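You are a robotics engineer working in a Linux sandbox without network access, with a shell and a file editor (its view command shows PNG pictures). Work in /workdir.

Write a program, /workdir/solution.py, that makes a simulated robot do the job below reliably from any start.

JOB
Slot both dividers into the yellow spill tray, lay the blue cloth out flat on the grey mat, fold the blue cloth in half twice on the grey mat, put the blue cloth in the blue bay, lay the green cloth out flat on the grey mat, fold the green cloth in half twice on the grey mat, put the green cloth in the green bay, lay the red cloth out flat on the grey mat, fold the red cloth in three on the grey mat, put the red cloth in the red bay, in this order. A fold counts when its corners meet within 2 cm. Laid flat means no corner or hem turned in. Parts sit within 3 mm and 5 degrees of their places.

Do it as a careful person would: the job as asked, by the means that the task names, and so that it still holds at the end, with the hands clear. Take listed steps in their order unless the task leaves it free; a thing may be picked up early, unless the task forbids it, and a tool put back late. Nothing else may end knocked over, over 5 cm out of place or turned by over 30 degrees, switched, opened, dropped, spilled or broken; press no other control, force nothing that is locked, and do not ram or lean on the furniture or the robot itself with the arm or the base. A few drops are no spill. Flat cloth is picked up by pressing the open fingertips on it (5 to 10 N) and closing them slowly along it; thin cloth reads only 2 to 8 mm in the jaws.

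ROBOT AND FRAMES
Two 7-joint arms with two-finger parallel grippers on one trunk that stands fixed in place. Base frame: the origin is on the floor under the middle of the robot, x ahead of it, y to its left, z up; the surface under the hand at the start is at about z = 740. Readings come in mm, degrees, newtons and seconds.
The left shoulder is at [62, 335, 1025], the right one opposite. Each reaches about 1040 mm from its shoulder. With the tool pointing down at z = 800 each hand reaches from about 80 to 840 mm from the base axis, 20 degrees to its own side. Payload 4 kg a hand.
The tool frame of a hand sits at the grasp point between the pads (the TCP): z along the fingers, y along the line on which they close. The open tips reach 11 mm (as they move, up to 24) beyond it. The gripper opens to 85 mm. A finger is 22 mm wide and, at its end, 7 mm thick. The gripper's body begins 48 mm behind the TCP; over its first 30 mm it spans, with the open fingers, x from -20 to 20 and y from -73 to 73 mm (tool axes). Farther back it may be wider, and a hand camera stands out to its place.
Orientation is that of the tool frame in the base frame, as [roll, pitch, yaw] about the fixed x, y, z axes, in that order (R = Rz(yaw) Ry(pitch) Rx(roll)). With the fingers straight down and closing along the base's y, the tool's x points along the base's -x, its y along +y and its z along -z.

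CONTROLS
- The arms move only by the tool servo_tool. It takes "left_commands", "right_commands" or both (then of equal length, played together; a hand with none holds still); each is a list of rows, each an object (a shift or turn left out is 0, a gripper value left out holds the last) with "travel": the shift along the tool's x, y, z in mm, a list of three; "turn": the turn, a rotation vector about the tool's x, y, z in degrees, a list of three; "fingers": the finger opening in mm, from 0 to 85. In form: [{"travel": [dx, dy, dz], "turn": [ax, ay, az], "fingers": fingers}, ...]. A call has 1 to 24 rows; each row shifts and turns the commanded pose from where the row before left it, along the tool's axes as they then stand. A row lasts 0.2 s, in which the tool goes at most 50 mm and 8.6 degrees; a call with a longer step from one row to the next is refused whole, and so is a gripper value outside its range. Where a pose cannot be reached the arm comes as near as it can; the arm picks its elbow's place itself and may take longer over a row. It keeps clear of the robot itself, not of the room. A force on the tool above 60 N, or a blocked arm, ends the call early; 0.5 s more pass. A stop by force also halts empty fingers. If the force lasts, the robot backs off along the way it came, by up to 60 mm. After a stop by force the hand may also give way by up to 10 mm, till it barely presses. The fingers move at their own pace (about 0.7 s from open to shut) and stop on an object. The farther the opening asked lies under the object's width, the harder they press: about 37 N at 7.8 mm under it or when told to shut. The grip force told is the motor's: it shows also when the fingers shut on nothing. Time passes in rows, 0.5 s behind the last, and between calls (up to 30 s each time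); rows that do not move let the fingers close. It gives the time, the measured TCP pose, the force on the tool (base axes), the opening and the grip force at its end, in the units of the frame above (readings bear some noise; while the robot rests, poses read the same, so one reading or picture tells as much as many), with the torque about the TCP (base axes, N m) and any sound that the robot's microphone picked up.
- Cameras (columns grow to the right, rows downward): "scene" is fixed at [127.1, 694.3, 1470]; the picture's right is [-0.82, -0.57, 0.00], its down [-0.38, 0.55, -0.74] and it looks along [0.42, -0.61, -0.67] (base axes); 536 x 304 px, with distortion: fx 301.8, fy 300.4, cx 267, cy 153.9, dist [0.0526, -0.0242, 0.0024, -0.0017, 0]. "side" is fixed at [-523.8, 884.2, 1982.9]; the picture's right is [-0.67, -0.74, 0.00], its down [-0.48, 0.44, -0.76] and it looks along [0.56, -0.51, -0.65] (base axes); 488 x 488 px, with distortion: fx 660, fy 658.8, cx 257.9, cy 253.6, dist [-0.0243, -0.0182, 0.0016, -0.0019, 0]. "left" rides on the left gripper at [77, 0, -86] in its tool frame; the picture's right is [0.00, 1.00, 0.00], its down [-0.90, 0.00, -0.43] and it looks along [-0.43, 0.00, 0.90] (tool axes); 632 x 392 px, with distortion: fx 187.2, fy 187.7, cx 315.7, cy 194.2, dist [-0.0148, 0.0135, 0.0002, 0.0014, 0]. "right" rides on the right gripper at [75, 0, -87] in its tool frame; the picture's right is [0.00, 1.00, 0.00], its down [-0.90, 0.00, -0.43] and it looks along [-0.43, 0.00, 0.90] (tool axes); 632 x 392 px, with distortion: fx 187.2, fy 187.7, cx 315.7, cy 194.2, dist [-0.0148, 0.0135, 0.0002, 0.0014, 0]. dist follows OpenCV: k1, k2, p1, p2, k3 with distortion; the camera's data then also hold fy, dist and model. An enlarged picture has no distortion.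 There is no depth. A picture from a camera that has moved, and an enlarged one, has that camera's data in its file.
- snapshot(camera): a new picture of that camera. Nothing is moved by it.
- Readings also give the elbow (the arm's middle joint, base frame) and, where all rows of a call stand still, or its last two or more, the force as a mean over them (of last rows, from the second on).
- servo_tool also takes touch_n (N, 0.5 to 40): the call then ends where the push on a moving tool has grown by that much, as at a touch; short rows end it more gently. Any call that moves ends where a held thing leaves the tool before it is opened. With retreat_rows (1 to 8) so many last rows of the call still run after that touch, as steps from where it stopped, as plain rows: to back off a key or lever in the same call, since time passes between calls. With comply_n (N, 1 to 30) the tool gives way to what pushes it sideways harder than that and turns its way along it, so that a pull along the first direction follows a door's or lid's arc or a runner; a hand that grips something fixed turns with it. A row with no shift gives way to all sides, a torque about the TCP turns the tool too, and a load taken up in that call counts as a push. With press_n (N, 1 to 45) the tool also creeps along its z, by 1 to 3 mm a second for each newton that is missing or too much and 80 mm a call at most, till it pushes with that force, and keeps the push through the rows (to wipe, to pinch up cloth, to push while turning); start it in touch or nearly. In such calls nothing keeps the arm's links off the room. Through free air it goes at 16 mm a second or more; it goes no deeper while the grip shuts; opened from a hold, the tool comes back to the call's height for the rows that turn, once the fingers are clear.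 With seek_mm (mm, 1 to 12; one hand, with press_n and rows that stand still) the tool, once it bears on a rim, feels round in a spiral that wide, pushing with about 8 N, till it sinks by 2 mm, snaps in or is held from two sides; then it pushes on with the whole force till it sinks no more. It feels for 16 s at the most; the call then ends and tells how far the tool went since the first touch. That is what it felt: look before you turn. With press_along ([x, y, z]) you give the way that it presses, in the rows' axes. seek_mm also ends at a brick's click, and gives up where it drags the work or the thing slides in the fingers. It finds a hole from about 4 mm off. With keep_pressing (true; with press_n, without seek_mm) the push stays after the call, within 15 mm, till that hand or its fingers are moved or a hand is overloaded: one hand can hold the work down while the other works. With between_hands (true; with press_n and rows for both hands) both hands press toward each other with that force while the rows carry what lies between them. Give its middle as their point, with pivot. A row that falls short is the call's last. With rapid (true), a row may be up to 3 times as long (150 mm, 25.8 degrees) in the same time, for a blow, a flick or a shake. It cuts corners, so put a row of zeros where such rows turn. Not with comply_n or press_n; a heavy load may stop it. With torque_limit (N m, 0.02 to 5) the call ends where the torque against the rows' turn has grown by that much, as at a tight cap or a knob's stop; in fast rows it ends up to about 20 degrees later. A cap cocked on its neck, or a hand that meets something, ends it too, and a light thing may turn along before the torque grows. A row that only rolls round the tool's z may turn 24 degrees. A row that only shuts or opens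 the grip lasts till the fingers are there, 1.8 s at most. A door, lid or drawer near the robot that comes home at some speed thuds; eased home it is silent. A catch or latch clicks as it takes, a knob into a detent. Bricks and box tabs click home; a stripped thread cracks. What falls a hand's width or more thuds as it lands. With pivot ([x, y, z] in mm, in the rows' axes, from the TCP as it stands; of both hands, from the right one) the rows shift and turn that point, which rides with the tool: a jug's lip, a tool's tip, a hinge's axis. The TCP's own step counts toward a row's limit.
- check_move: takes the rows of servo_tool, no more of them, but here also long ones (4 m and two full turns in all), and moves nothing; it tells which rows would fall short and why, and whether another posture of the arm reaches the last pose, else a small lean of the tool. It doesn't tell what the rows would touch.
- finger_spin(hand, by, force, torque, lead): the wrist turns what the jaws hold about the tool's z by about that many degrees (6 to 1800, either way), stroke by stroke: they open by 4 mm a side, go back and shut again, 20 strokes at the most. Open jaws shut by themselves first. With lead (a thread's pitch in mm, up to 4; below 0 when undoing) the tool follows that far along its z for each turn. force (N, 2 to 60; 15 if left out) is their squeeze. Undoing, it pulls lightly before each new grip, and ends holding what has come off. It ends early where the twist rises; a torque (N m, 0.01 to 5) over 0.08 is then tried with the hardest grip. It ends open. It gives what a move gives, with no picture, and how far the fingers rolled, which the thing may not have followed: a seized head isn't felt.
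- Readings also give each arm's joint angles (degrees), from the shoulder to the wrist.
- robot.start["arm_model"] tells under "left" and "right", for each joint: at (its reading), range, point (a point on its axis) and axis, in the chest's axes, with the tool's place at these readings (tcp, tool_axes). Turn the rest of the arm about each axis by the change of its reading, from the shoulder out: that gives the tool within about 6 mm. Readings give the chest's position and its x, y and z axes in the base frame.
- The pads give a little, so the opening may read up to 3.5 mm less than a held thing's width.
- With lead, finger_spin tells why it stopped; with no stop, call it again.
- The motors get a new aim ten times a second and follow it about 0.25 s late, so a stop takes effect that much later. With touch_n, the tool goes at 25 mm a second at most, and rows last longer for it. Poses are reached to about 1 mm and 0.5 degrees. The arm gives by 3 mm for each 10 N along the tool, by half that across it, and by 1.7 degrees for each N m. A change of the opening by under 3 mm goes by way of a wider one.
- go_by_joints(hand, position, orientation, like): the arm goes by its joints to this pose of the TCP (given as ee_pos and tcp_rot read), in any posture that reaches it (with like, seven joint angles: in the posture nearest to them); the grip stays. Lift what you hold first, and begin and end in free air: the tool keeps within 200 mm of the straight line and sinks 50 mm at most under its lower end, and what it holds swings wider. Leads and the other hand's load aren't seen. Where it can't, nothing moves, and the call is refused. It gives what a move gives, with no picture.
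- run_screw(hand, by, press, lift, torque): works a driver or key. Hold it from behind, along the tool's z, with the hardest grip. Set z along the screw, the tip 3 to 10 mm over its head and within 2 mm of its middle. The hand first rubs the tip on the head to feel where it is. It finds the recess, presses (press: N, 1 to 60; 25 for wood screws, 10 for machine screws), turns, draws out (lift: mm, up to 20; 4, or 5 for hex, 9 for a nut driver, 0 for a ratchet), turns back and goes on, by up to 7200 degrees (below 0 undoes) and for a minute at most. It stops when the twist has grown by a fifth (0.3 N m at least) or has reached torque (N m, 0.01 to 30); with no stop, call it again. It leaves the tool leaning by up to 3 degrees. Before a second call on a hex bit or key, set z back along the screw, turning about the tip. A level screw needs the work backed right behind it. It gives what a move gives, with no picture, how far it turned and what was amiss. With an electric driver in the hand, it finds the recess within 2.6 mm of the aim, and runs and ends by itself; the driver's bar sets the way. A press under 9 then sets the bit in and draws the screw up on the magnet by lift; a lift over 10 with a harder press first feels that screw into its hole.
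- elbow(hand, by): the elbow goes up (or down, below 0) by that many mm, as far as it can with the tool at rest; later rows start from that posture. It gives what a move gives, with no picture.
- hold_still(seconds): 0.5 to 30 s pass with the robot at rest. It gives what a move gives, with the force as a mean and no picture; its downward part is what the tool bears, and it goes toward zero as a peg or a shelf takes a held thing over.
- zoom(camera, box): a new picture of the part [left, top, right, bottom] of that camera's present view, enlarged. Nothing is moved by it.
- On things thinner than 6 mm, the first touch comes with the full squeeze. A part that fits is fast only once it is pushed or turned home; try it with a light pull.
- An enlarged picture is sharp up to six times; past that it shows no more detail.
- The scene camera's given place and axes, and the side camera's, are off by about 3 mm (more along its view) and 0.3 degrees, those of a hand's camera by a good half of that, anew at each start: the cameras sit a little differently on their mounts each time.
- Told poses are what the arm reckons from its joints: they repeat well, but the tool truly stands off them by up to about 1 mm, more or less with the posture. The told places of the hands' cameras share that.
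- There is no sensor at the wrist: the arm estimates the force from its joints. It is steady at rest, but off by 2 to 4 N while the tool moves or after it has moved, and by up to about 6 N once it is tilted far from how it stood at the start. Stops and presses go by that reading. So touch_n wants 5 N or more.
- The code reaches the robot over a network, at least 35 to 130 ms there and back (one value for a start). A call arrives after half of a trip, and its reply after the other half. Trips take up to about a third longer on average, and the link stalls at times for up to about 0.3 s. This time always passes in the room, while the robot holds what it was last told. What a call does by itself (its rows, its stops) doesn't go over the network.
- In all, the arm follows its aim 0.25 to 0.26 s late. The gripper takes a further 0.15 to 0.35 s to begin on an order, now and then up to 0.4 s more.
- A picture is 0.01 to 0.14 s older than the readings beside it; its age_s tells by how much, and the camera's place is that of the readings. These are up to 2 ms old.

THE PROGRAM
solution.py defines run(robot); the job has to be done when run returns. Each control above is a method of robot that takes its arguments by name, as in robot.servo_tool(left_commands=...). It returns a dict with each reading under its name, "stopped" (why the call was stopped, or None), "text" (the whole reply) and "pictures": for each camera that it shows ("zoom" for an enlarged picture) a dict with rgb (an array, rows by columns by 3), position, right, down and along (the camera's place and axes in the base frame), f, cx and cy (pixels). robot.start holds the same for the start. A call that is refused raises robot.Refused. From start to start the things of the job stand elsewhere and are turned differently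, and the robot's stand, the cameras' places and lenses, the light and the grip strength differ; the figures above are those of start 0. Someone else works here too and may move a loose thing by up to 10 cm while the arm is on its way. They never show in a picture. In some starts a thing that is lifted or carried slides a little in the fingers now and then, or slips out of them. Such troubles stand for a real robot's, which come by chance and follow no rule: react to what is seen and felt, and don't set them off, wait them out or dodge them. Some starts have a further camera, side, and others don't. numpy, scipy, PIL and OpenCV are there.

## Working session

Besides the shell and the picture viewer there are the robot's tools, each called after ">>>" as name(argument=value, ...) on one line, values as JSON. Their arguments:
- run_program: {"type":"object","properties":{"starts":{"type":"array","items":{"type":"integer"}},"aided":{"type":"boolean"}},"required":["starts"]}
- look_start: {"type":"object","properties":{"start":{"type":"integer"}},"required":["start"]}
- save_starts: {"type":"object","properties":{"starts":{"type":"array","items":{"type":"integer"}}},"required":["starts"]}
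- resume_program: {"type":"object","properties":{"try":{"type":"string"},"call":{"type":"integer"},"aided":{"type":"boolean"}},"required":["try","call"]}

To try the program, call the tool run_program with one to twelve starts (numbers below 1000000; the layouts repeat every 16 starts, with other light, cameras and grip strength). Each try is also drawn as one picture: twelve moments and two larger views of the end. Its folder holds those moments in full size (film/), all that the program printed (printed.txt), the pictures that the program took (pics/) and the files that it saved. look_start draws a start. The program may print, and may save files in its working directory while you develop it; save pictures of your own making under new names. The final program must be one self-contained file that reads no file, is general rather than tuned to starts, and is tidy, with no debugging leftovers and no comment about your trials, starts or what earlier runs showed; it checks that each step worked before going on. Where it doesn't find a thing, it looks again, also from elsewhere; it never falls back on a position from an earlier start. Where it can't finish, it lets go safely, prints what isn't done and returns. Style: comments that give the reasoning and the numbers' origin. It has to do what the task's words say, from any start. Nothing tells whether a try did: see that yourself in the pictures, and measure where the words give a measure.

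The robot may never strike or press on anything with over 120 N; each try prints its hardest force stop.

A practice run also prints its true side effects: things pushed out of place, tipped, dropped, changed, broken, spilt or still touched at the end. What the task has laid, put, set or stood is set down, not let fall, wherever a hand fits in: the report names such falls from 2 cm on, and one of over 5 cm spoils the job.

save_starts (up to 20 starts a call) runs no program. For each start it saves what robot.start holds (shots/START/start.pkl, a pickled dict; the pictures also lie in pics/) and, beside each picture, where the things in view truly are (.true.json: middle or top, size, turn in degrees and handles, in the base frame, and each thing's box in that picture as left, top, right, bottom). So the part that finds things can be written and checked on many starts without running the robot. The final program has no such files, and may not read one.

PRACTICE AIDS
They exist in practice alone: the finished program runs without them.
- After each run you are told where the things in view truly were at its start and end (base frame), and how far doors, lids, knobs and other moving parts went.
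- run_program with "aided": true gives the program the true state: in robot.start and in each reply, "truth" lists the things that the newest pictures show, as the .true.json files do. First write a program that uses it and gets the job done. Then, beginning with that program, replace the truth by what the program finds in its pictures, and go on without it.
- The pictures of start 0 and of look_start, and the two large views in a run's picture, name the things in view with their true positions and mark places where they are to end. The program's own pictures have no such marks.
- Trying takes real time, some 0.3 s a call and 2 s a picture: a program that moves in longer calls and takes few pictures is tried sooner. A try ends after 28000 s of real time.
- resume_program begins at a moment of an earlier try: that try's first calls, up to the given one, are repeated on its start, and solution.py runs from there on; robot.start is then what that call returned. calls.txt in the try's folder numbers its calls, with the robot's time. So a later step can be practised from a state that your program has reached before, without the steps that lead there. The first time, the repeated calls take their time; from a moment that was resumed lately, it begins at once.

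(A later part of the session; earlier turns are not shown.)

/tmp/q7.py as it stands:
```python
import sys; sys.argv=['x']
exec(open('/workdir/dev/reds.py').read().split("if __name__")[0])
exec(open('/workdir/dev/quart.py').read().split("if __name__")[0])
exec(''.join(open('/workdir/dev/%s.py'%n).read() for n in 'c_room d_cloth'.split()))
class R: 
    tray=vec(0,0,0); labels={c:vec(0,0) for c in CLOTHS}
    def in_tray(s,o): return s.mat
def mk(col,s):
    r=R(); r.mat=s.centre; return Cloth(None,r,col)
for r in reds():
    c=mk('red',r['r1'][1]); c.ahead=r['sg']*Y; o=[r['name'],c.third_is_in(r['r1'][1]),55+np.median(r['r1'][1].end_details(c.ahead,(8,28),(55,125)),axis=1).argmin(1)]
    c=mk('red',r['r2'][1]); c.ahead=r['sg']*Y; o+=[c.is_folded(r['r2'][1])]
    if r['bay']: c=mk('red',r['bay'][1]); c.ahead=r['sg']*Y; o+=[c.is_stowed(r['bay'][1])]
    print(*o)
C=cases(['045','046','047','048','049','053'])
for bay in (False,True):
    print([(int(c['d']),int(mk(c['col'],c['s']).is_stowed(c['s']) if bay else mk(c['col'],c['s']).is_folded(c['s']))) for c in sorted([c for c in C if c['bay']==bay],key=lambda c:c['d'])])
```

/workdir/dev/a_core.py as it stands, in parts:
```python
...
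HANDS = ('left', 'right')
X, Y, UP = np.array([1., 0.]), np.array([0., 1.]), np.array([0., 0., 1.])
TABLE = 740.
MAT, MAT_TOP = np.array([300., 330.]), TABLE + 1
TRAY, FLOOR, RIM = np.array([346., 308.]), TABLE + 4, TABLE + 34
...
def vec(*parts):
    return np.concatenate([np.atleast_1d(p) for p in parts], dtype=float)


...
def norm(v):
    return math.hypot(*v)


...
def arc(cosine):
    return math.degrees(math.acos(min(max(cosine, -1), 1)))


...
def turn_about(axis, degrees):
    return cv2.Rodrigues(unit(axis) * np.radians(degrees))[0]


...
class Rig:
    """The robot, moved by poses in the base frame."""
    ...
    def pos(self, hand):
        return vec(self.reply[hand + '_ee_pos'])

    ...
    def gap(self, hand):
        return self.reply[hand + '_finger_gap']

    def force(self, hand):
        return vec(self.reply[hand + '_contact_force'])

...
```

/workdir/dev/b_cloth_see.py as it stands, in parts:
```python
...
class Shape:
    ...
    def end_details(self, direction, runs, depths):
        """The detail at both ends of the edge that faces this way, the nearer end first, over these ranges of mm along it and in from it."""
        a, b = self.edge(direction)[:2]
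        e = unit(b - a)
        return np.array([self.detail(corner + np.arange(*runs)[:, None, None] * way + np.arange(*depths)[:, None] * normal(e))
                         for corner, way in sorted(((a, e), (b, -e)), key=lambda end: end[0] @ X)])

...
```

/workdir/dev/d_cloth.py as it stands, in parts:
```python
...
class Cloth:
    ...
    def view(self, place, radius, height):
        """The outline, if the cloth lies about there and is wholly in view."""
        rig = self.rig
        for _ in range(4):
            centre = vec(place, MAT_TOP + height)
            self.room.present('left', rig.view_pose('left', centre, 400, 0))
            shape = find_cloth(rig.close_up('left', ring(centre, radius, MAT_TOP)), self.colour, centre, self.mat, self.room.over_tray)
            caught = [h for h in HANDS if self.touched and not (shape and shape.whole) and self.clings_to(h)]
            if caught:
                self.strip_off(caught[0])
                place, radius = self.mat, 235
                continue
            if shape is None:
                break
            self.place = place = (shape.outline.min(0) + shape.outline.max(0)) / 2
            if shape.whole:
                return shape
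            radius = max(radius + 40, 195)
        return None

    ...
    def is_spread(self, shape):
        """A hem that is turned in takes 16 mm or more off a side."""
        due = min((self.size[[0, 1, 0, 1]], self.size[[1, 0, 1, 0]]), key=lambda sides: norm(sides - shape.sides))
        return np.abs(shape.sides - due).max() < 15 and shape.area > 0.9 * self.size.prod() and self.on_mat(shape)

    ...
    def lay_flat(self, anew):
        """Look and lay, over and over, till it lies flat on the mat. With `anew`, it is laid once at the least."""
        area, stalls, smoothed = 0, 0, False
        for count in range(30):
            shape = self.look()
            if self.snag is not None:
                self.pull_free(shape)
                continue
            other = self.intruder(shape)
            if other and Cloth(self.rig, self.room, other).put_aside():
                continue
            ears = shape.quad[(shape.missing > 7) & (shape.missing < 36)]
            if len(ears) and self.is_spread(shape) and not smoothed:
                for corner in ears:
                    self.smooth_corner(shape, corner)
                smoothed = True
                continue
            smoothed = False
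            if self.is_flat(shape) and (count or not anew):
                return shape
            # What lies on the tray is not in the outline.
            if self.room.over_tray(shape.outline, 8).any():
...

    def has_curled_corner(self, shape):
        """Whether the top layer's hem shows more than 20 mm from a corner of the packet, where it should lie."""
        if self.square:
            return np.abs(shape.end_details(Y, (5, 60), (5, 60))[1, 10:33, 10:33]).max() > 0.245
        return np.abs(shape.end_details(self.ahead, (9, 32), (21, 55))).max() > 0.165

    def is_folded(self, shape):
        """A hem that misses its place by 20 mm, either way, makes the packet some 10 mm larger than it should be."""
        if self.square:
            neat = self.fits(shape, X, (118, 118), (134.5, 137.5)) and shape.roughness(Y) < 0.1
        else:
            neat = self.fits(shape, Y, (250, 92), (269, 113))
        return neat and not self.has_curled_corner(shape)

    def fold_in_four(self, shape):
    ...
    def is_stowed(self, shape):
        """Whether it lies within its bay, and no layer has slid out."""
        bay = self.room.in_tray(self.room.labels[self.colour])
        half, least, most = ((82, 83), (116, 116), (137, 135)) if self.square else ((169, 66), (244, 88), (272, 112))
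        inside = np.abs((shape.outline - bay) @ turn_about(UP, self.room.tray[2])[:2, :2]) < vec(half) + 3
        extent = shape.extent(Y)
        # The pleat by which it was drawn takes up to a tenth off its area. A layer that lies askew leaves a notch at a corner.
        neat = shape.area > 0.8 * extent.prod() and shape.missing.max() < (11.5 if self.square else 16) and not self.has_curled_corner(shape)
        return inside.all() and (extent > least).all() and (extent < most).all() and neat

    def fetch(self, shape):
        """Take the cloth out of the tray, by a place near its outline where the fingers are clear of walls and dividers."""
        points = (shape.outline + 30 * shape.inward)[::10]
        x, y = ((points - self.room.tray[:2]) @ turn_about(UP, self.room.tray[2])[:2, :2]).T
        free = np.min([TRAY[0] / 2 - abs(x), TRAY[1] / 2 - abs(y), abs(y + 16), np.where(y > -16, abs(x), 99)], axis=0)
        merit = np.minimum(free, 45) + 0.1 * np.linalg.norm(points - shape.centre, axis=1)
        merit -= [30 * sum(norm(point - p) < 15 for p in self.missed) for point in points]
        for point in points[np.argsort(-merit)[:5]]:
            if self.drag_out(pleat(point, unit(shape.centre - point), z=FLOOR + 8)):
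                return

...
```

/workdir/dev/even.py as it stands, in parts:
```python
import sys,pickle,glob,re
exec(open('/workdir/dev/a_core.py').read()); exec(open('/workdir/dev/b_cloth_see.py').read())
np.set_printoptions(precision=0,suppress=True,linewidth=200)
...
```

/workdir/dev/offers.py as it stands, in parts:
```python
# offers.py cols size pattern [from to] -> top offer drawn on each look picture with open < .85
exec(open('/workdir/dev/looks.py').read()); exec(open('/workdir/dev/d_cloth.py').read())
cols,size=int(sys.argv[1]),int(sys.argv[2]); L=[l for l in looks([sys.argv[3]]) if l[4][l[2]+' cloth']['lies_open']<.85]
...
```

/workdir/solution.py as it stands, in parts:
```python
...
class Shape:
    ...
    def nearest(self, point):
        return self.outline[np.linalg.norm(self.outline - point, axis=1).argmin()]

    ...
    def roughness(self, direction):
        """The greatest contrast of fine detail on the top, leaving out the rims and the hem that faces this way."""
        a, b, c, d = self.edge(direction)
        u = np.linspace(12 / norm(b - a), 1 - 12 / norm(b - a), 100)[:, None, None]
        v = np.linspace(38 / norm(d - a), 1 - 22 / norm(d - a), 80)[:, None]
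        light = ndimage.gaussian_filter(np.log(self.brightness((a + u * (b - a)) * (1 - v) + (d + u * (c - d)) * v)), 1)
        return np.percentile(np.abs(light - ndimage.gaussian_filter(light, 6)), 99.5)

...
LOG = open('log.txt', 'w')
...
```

View /tmp/m.png

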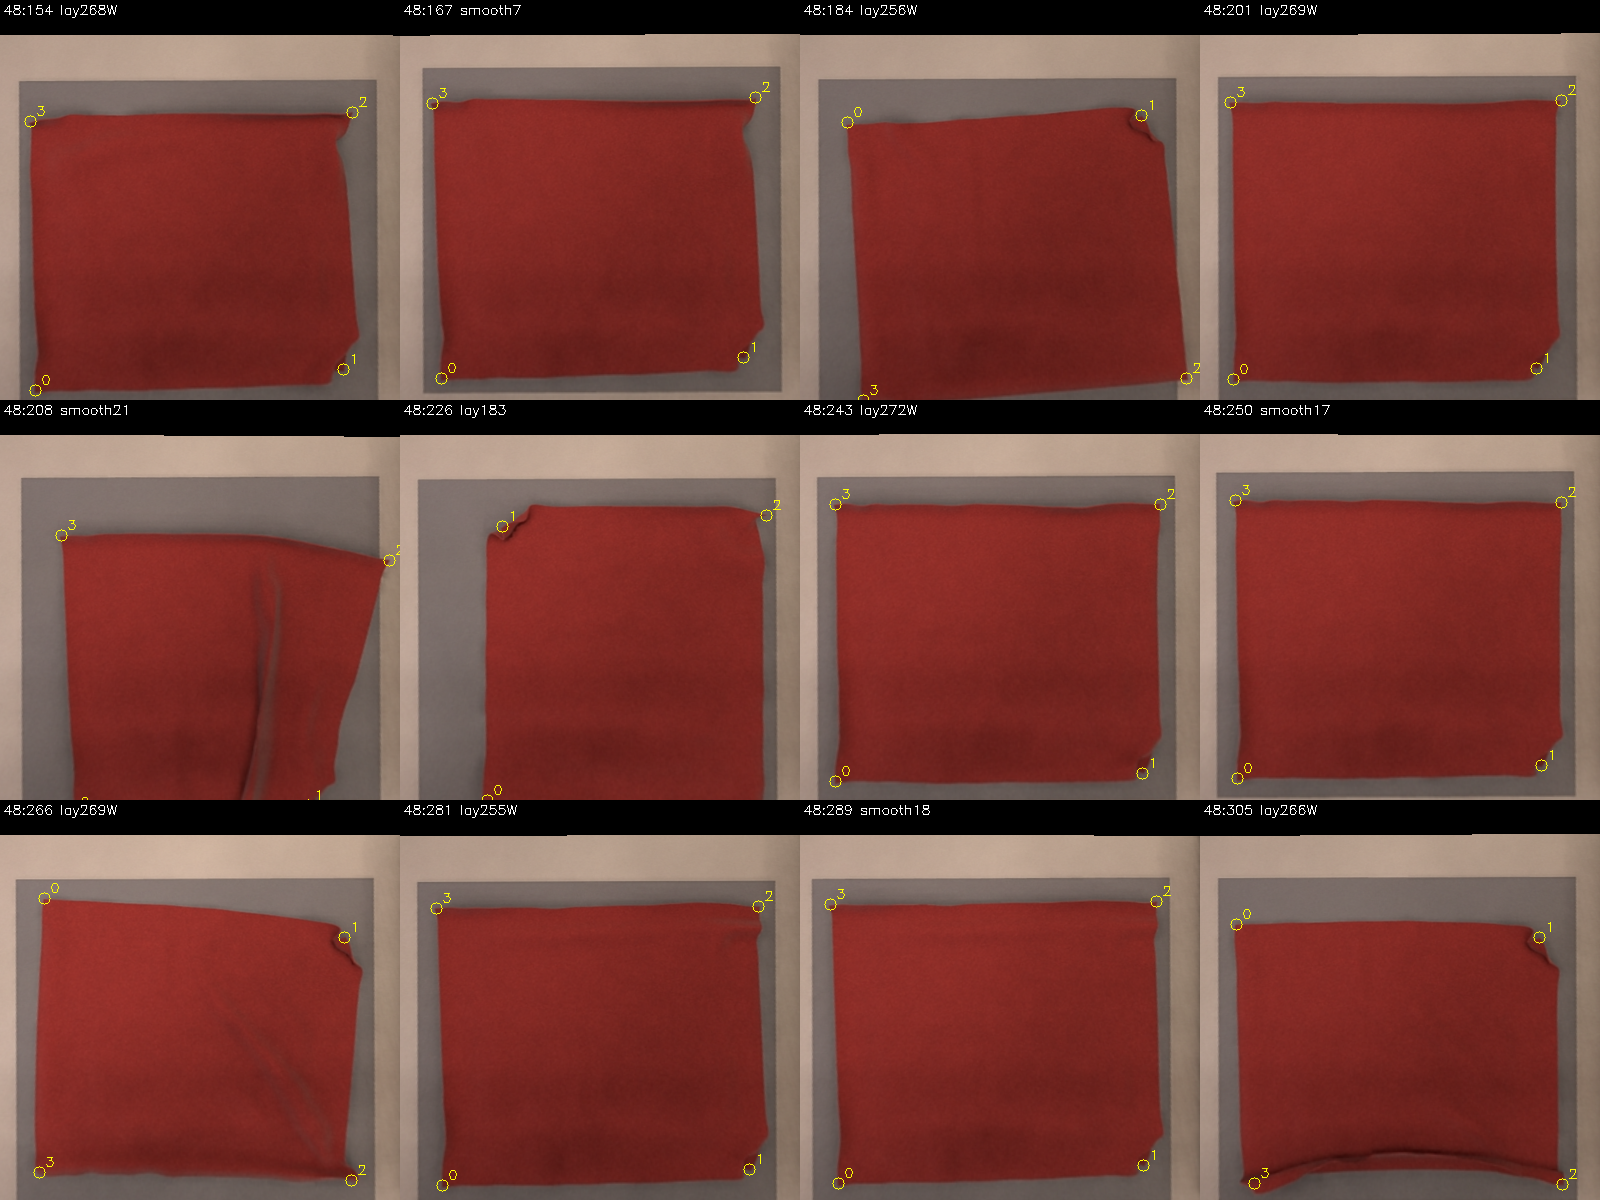

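```bash
cd /workdir; python3 - <<'EOF'
p='dev/d_cloth.py'; s=open(p).read()
s=s.replace("""        area, stalls, smoothed = 0, 0, False
        for count in range(30):""","""        area, stalls, smoothed, stubborn = 0, 0, False, False
        for count in range(45):""")
s=s.replace("""            if len(ears) and self.is_spread(shape) and not smoothed:
""","""            if len(ears) and not smoothed and (self.is_spread(shape) or (stubborn and shape.area > 0.8 * self.size.prod())):
""")
s=s.replace("""                continue
            smoothed = False
""","""                continue
            # A corner that smoothing has not opened is turned under; the next lay brings it to the top.
            smoothed, stubborn = False, smoothed and len(ears) > 0
""")
s=s.replace('''    def has_curled_corner(self, shape):
        """Whether the top layer's hem shows more than 20 mm from a corner of the packet, where it should lie."""
        if self.square:
            return np.abs(shape.end_details(Y, (5, 60), (5, 60))[1, 10:33, 10:33]).max() > 0.245
        return np.abs(shape.end_details(self.ahead, (9, 32), (21, 55))).max() > 0.165
''','''    def curl(self, shape):
        """The greatest contrast from 20 mm inside the packet's loose corners on. Smooth cloth gives
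        up to 0.13; a top corner that has curled back that far gives 0.2 and more."""
        if self.square:
            return np.abs(shape.end_details(Y, (5, 60), (5, 60))[1, 10:33, 10:33]).max()
        return np.abs(shape.end_details(self.ahead, (9, 32), (21, 55))).max()
''')
s=s.replace("        return neat and not self.has_curled_corner(shape)\n","        return neat and self.curl(shape) < 0.165\n")
old=s[s.index("        half, least, most = ((82"):s.index("    def fetch")]
new='''        half, least, most = ((82, 83), (116, 116), (137, 135)) if self.square else ((169, 66), (244, 88), (272, 112))
        inside = np.abs((shape.outline - bay) @ turn_about(UP, self.room.tray[2])[:2, :2]) < vec(half) + 3
        extent = shape.extent(Y)
        # A layer that lies askew leaves a notch at a corner. The walls' shade deepens all contrasts.
        if self.square:
            neat = shape.missing.max() < 11.5 and shape.roughness(Y) < 0.12 and self.curl(shape) < 0.245
        else:
            neat = shape.missing.max() < 16 and self.curl(shape) < 0.18
        # The pleat by which it was drawn takes up to a tenth off its area.
        return neat and inside.all() and (extent > least).all() and (extent < most).all() and shape.area > 0.8 * extent.prod()

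'''
s=s.replace(old,new); open(p,'w').write(s)
p='dev/a_core.py'; s=open(p).read()
if not s.startswith('"""'):
    s='''"""Slots two dividers into a spill tray, then lays out, folds and stows three cloths.

All places come from the hands' cameras. Lengths are in mm and angles in degrees, in the base frame.
Each move of a cloth is followed by a look at its outline, and whatever has gone wrong, the cloth
is laid out flat again and folded anew before the next one is begun.
"""
'''+s
s=s.replace("""TABLE = 740.
""","""
# The sizes of the things: the mat and the tray along x and y, a divider's thickness and height, the cloths' sides.
TABLE = 740.
""")
open(p,'w').write(s)
EOF
cat > dev/xu.py <<'EOF'

# ======== DEV ONLY (log without truth)
import pickle, time
np.set_printoptions(precision=1, suppress=True, linewidth=200)
T0 = time.time(); TAG = ['']; LOG = open('log.txt', 'w')
def log(*a): print('%4.0f' % (time.time() - T0), *a, file=LOG, flush=True)
def op(s): TAG[0] = s; log('OP', s)
_call = Rig.call
def call(self, control, **kw):
    r = _call(self, control, **kw); self.n = getattr(self, 'n', 0) + 1
    ex = [l for l in r['text'].split('\n') if not l.startswith(('left_', 'right_', 'chest', 'time_s', 'taken', 'stops so')) and 'joints allow' not in l and 'of its own' not in l and 'hardest press' not in l]
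    if control in ('zoom', 'snapshot'):
        pickle.dump(dict(pic=list(r['pictures'].values())[0], truth=None, tag=TAG[0]), open('p%03d.pkl' % self.n, 'wb')); log('#%d' % self.n, control, kw['camera'], TAG[0])
    else:
        hs = [h for h in HANDS if h + '_commands' in kw or kw.get('hand') == h]
        log('#%d' % self.n, 't=%.1f' % r['time_s'], '' if control == 'servo_tool' else control, {k: v for k, v in kw.items() if 'commands' not in k and k not in ('position', 'orientation', 'like')} or '', *['%s p=%s F=%s gap=%s q=%s' % (h[0].upper(), self.pos(h), self.force(h), self.gap(h), np.round(r[h + '_joint angles']).astype(int)) for h in hs], ('!! ' + ' | '.join(ex)) if ex else '')
    return r
Rig.call = call
def hook(cls, name, before=None, after=None):
    f = getattr(cls, name)
    def g(self, *a, **k):
        if before: before(self, *a, **k)
        r = f(self, *a, **k)
        if after: after(self, r, *a, **k)
        return r
    setattr(cls, name, g)
def seen(s, sh, *a, **k):
    if sh: log('SEEN %.2f' % (sh.area / s.size.prod()), sh.sides.round().astype(int), sh.missing.round().astype(int), 'at', (sh.centre - s.mat).round().astype(int))
def packet(s, r, sh, *a):
    log('CHECK', bool(r), sh.extent(Y), 'fill %.2f rough %.2f curl %.2f' % (sh.area / sh.extent(Y).prod(), sh.roughness(Y), s.curl(sh)), sh.missing.round())
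hook(Cloth, 'look', after=seen); hook(Cloth, 'seen_in_tray', after=seen)
hook(Cloth, 'put_away', before=lambda s: op('begin ' + s.colour), after=lambda s, r: log('DONE', s.colour, s.rig.reply['time_s']))
hook(Divider, 'slot_in', before=lambda s: op(s.name), after=lambda s, r: log('DONE', s.name, s.rig.reply['time_s']))
hook(Room, 'survey', after=lambda s, r: log('ROOM', s.mat, s.tray))
hook(Cloth, 'plan', after=lambda s, r, *a: log('PLAN', r and ''.join('%s%d' % (h[0].upper(), arc(-p[0][1][2, 2])) for h, (g, p) in r[0].items())))
hook(Cloth, 'lay', before=lambda s, g, d, hem: op('lay%d%s%s' % (d, 'W' if hem else '', 'T' if g[0].width == 34 else '')))
for _n, _t in dict(drag_out='single', drape='foldA', turn_over='foldC', deliver='stow', fetch='fetch', put_aside='aside', strip_off='strip', pull_free='pullfree').items():
    hook(Cloth, _n, before=lambda s, *a, _t=_t: op(_t))
hook(Cloth, 'smooth_corner', before=lambda s, sh, c: op('smooth%d' % norm(sh.nearest(c) - c)))
hook(Cloth, 'is_stowed', after=packet); hook(Cloth, 'is_folded', after=packet)
hook(Cloth, 'is_halved', after=lambda s, r, sh: log('HALF', bool(r), sh.extent(X)))
hook(Cloth, 'third_is_in', after=lambda s, r, sh: log('THIRD', bool(r), sh.extent(Y), 55 + np.median(sh.end_details(s.ahead, (8, 28), (55, 125)), axis=1).argmin(1)))
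hook(Cloth, 'pinch', after=lambda s, r, jobs: log('PINCH', [s.rig.gap(h) for h in jobs] if r else 'miss'))
hook(Cloth, 'clings_to', after=lambda s, r, h: log('CLINGS', h, r))
hook(Room, 'approach', after=lambda s, r, *a: r or log('!! UNREACHED'))
EOF
cat > dev/t.sh <<'EOF'
cd /workdir; cat dev/{a_core,b_cloth_see,c_see,c_room,e_div,d_cloth,z_run}.py > final.py; cat final.py ${1:+dev/$1.py} > solution.py; (cd /tmp; python3 -c "exec(open('/workdir/solution.py').read())"); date
EOF
bash dev/t.sh xu; python3 -m pyflakes final.py 2>&1 | head; cat dev/smoke.py | head -70; python3 /tmp/q7.py | tail -2
```

```text
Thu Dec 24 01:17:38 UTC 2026
python3.13: No module named pyflakes
# runs the moves on a kinematic stand-in, with made-up outlines
import sys,os; sys.path.insert(0,'/workdir/dev')
from fake import *
os.makedirs('/tmp/fake_start1',exist_ok=True); os.chdir('/tmp/fake_start1')
exec(open('/workdir/solution.py').read())
def rect(c,w,h,yaw=0):
    s=Shape.__new__(Shape); Rm=turn_about(UP,yaw)[:2,:2]
    s.quad=c+np.array([[-w,-h],[w,-h],[w,h],[-w,h]])/2@Rm.T; s.outline=resample(s.quad,1.); s.area=w*h; s.centre=c; return s
for n in (0,3,4,10):
    f=Fake(n,glob.glob('/workdir/runs/046_start3/p0[45]*.pkl')[:1]); rig=make_rig(f); room=quick_room(rig); CUR[0]=None; m=room.mat
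    C=Cloth(rig,room,'blue'); s=rect(m,260,260); s.outline=s.outline[np.linalg.norm(s.outline-s.quad[2],axis=1)>14]
    C.smooth_corner(s,s.quad[2]); h=rect(vec(405,np.clip(50,m[1]-24,m[1]+24)),130,260)
    print(m,C.turn_over(h,-Y,4),C.deliver(C.slide_in(rect(h.centre+65*Y,130,130))))
    R=Cloth(rig,room,'red'); print(R.turn_over(rect(m+30*Y,260,206),-Y,3))
    print(R.deliver(R.slide_in(rect(m+80*Y,260,103))))
    for c,w,h in (('red',260,104),('blue',130,130),('green',130,130)):
        s=rect(room.in_tray(room.labels[c]),w,h); t=np.roll(s.outline,-6,0)-np.roll(s.outline,6,0); s.inward=np.array([unit(normal(v)) for v in t])
        K=Cloth(rig,room,c); K.fetch(s); print(c,K.is_stowed(s),K.place)
    room.travel({})
    room.let_go(); print(room.arrive({'left': room.park('left')}))
    C.view=lambda *a: rect(m+vec(150,100),120,120); print('aside',C.put_aside())
    pic=pickle.load(open(glob.glob('/workdir/runs/049_start45/p*.pkl')[-1],'rb'))['pic']; s=rect(m,10,10); s.plan=type('o',(),dict(pic=pic)); print(C.intruder(s))
[(5, 1), (6, 1), (8, 1), (8, 1), (10, 1), (10, 1), (10, 0), (11, 1), (12, 1), (12, 1), (12, 1), (13, 1), (13, 1), (13, 1), (13, 1), (14, 0), (14, 1), (15, 1), (15, 1), (15, 1), (15, 0), (15, 0), (15, 1), (16, 1), (16, 1), (16, 1), (16, 1), (17, 1), (18, 1), (18, 1), (19, 1), (20, 1), (20, 0), (22, 1), (24, 0), (25, 0), (25, 0), (26, 0), (26, 0), (27, 0), (29, 0), (30, 0), (30, 0), (35, 0), (35, 0), (39, 0), (39, 0), (76, 0), (98, 0), (118, 0), (122, 0), (138, 0), (138, 0), (152, 0), (156, 0), (158, 0), (159, 0), (168, 0), (170, 0)]
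[(8, 1), (10, 1), (12, 1), (12, 1), (13, 1), (13, 1), (13, 1), (13, 1), (13, 1), (13, 1), (13, 1), (15, 1), (16, 1), (16, 1), (17, 1), (17, 0), (18, 0), (18, 1), (19, 0), (20, 1), (22, 0), (22, 1), (22, 1), (24, 0), (24, 0), (25, 1), (25, 0), (25, 0), (26, 1), (28, 0), (28, 0), (33, 0), (34, 0), (37, 0), (110, 0), (137, 0), (151, 0)]
```

```bash
cd /workdir; cat dev/t.sh; wc -l solution.py final.py dev/{a_core,b_cloth_see,c_see,c_room,e_div,d_cloth,z_run}.py; nproc; ls runs | tail -3
```

```text
cd /workdir; cat dev/{a_core,b_cloth_see,c_see,c_room,e_div,d_cloth,z_run}.py > final.py; cat final.py ${1:+dev/$1.py} > solution.py; (cd /tmp; python3 -c "exec(open('/workdir/solution.py').read())"); date
  1809 solution.py
  1764 final.py
   351 dev/a_core.py
   197 dev/b_cloth_see.py
   160 dev/c_see.py
   179 dev/c_room.py
   146 dev/e_div.py
   713 dev/d_cloth.py
    18 dev/z_run.py
  5337 total
2
056_start73
057_start73
058_start57
```

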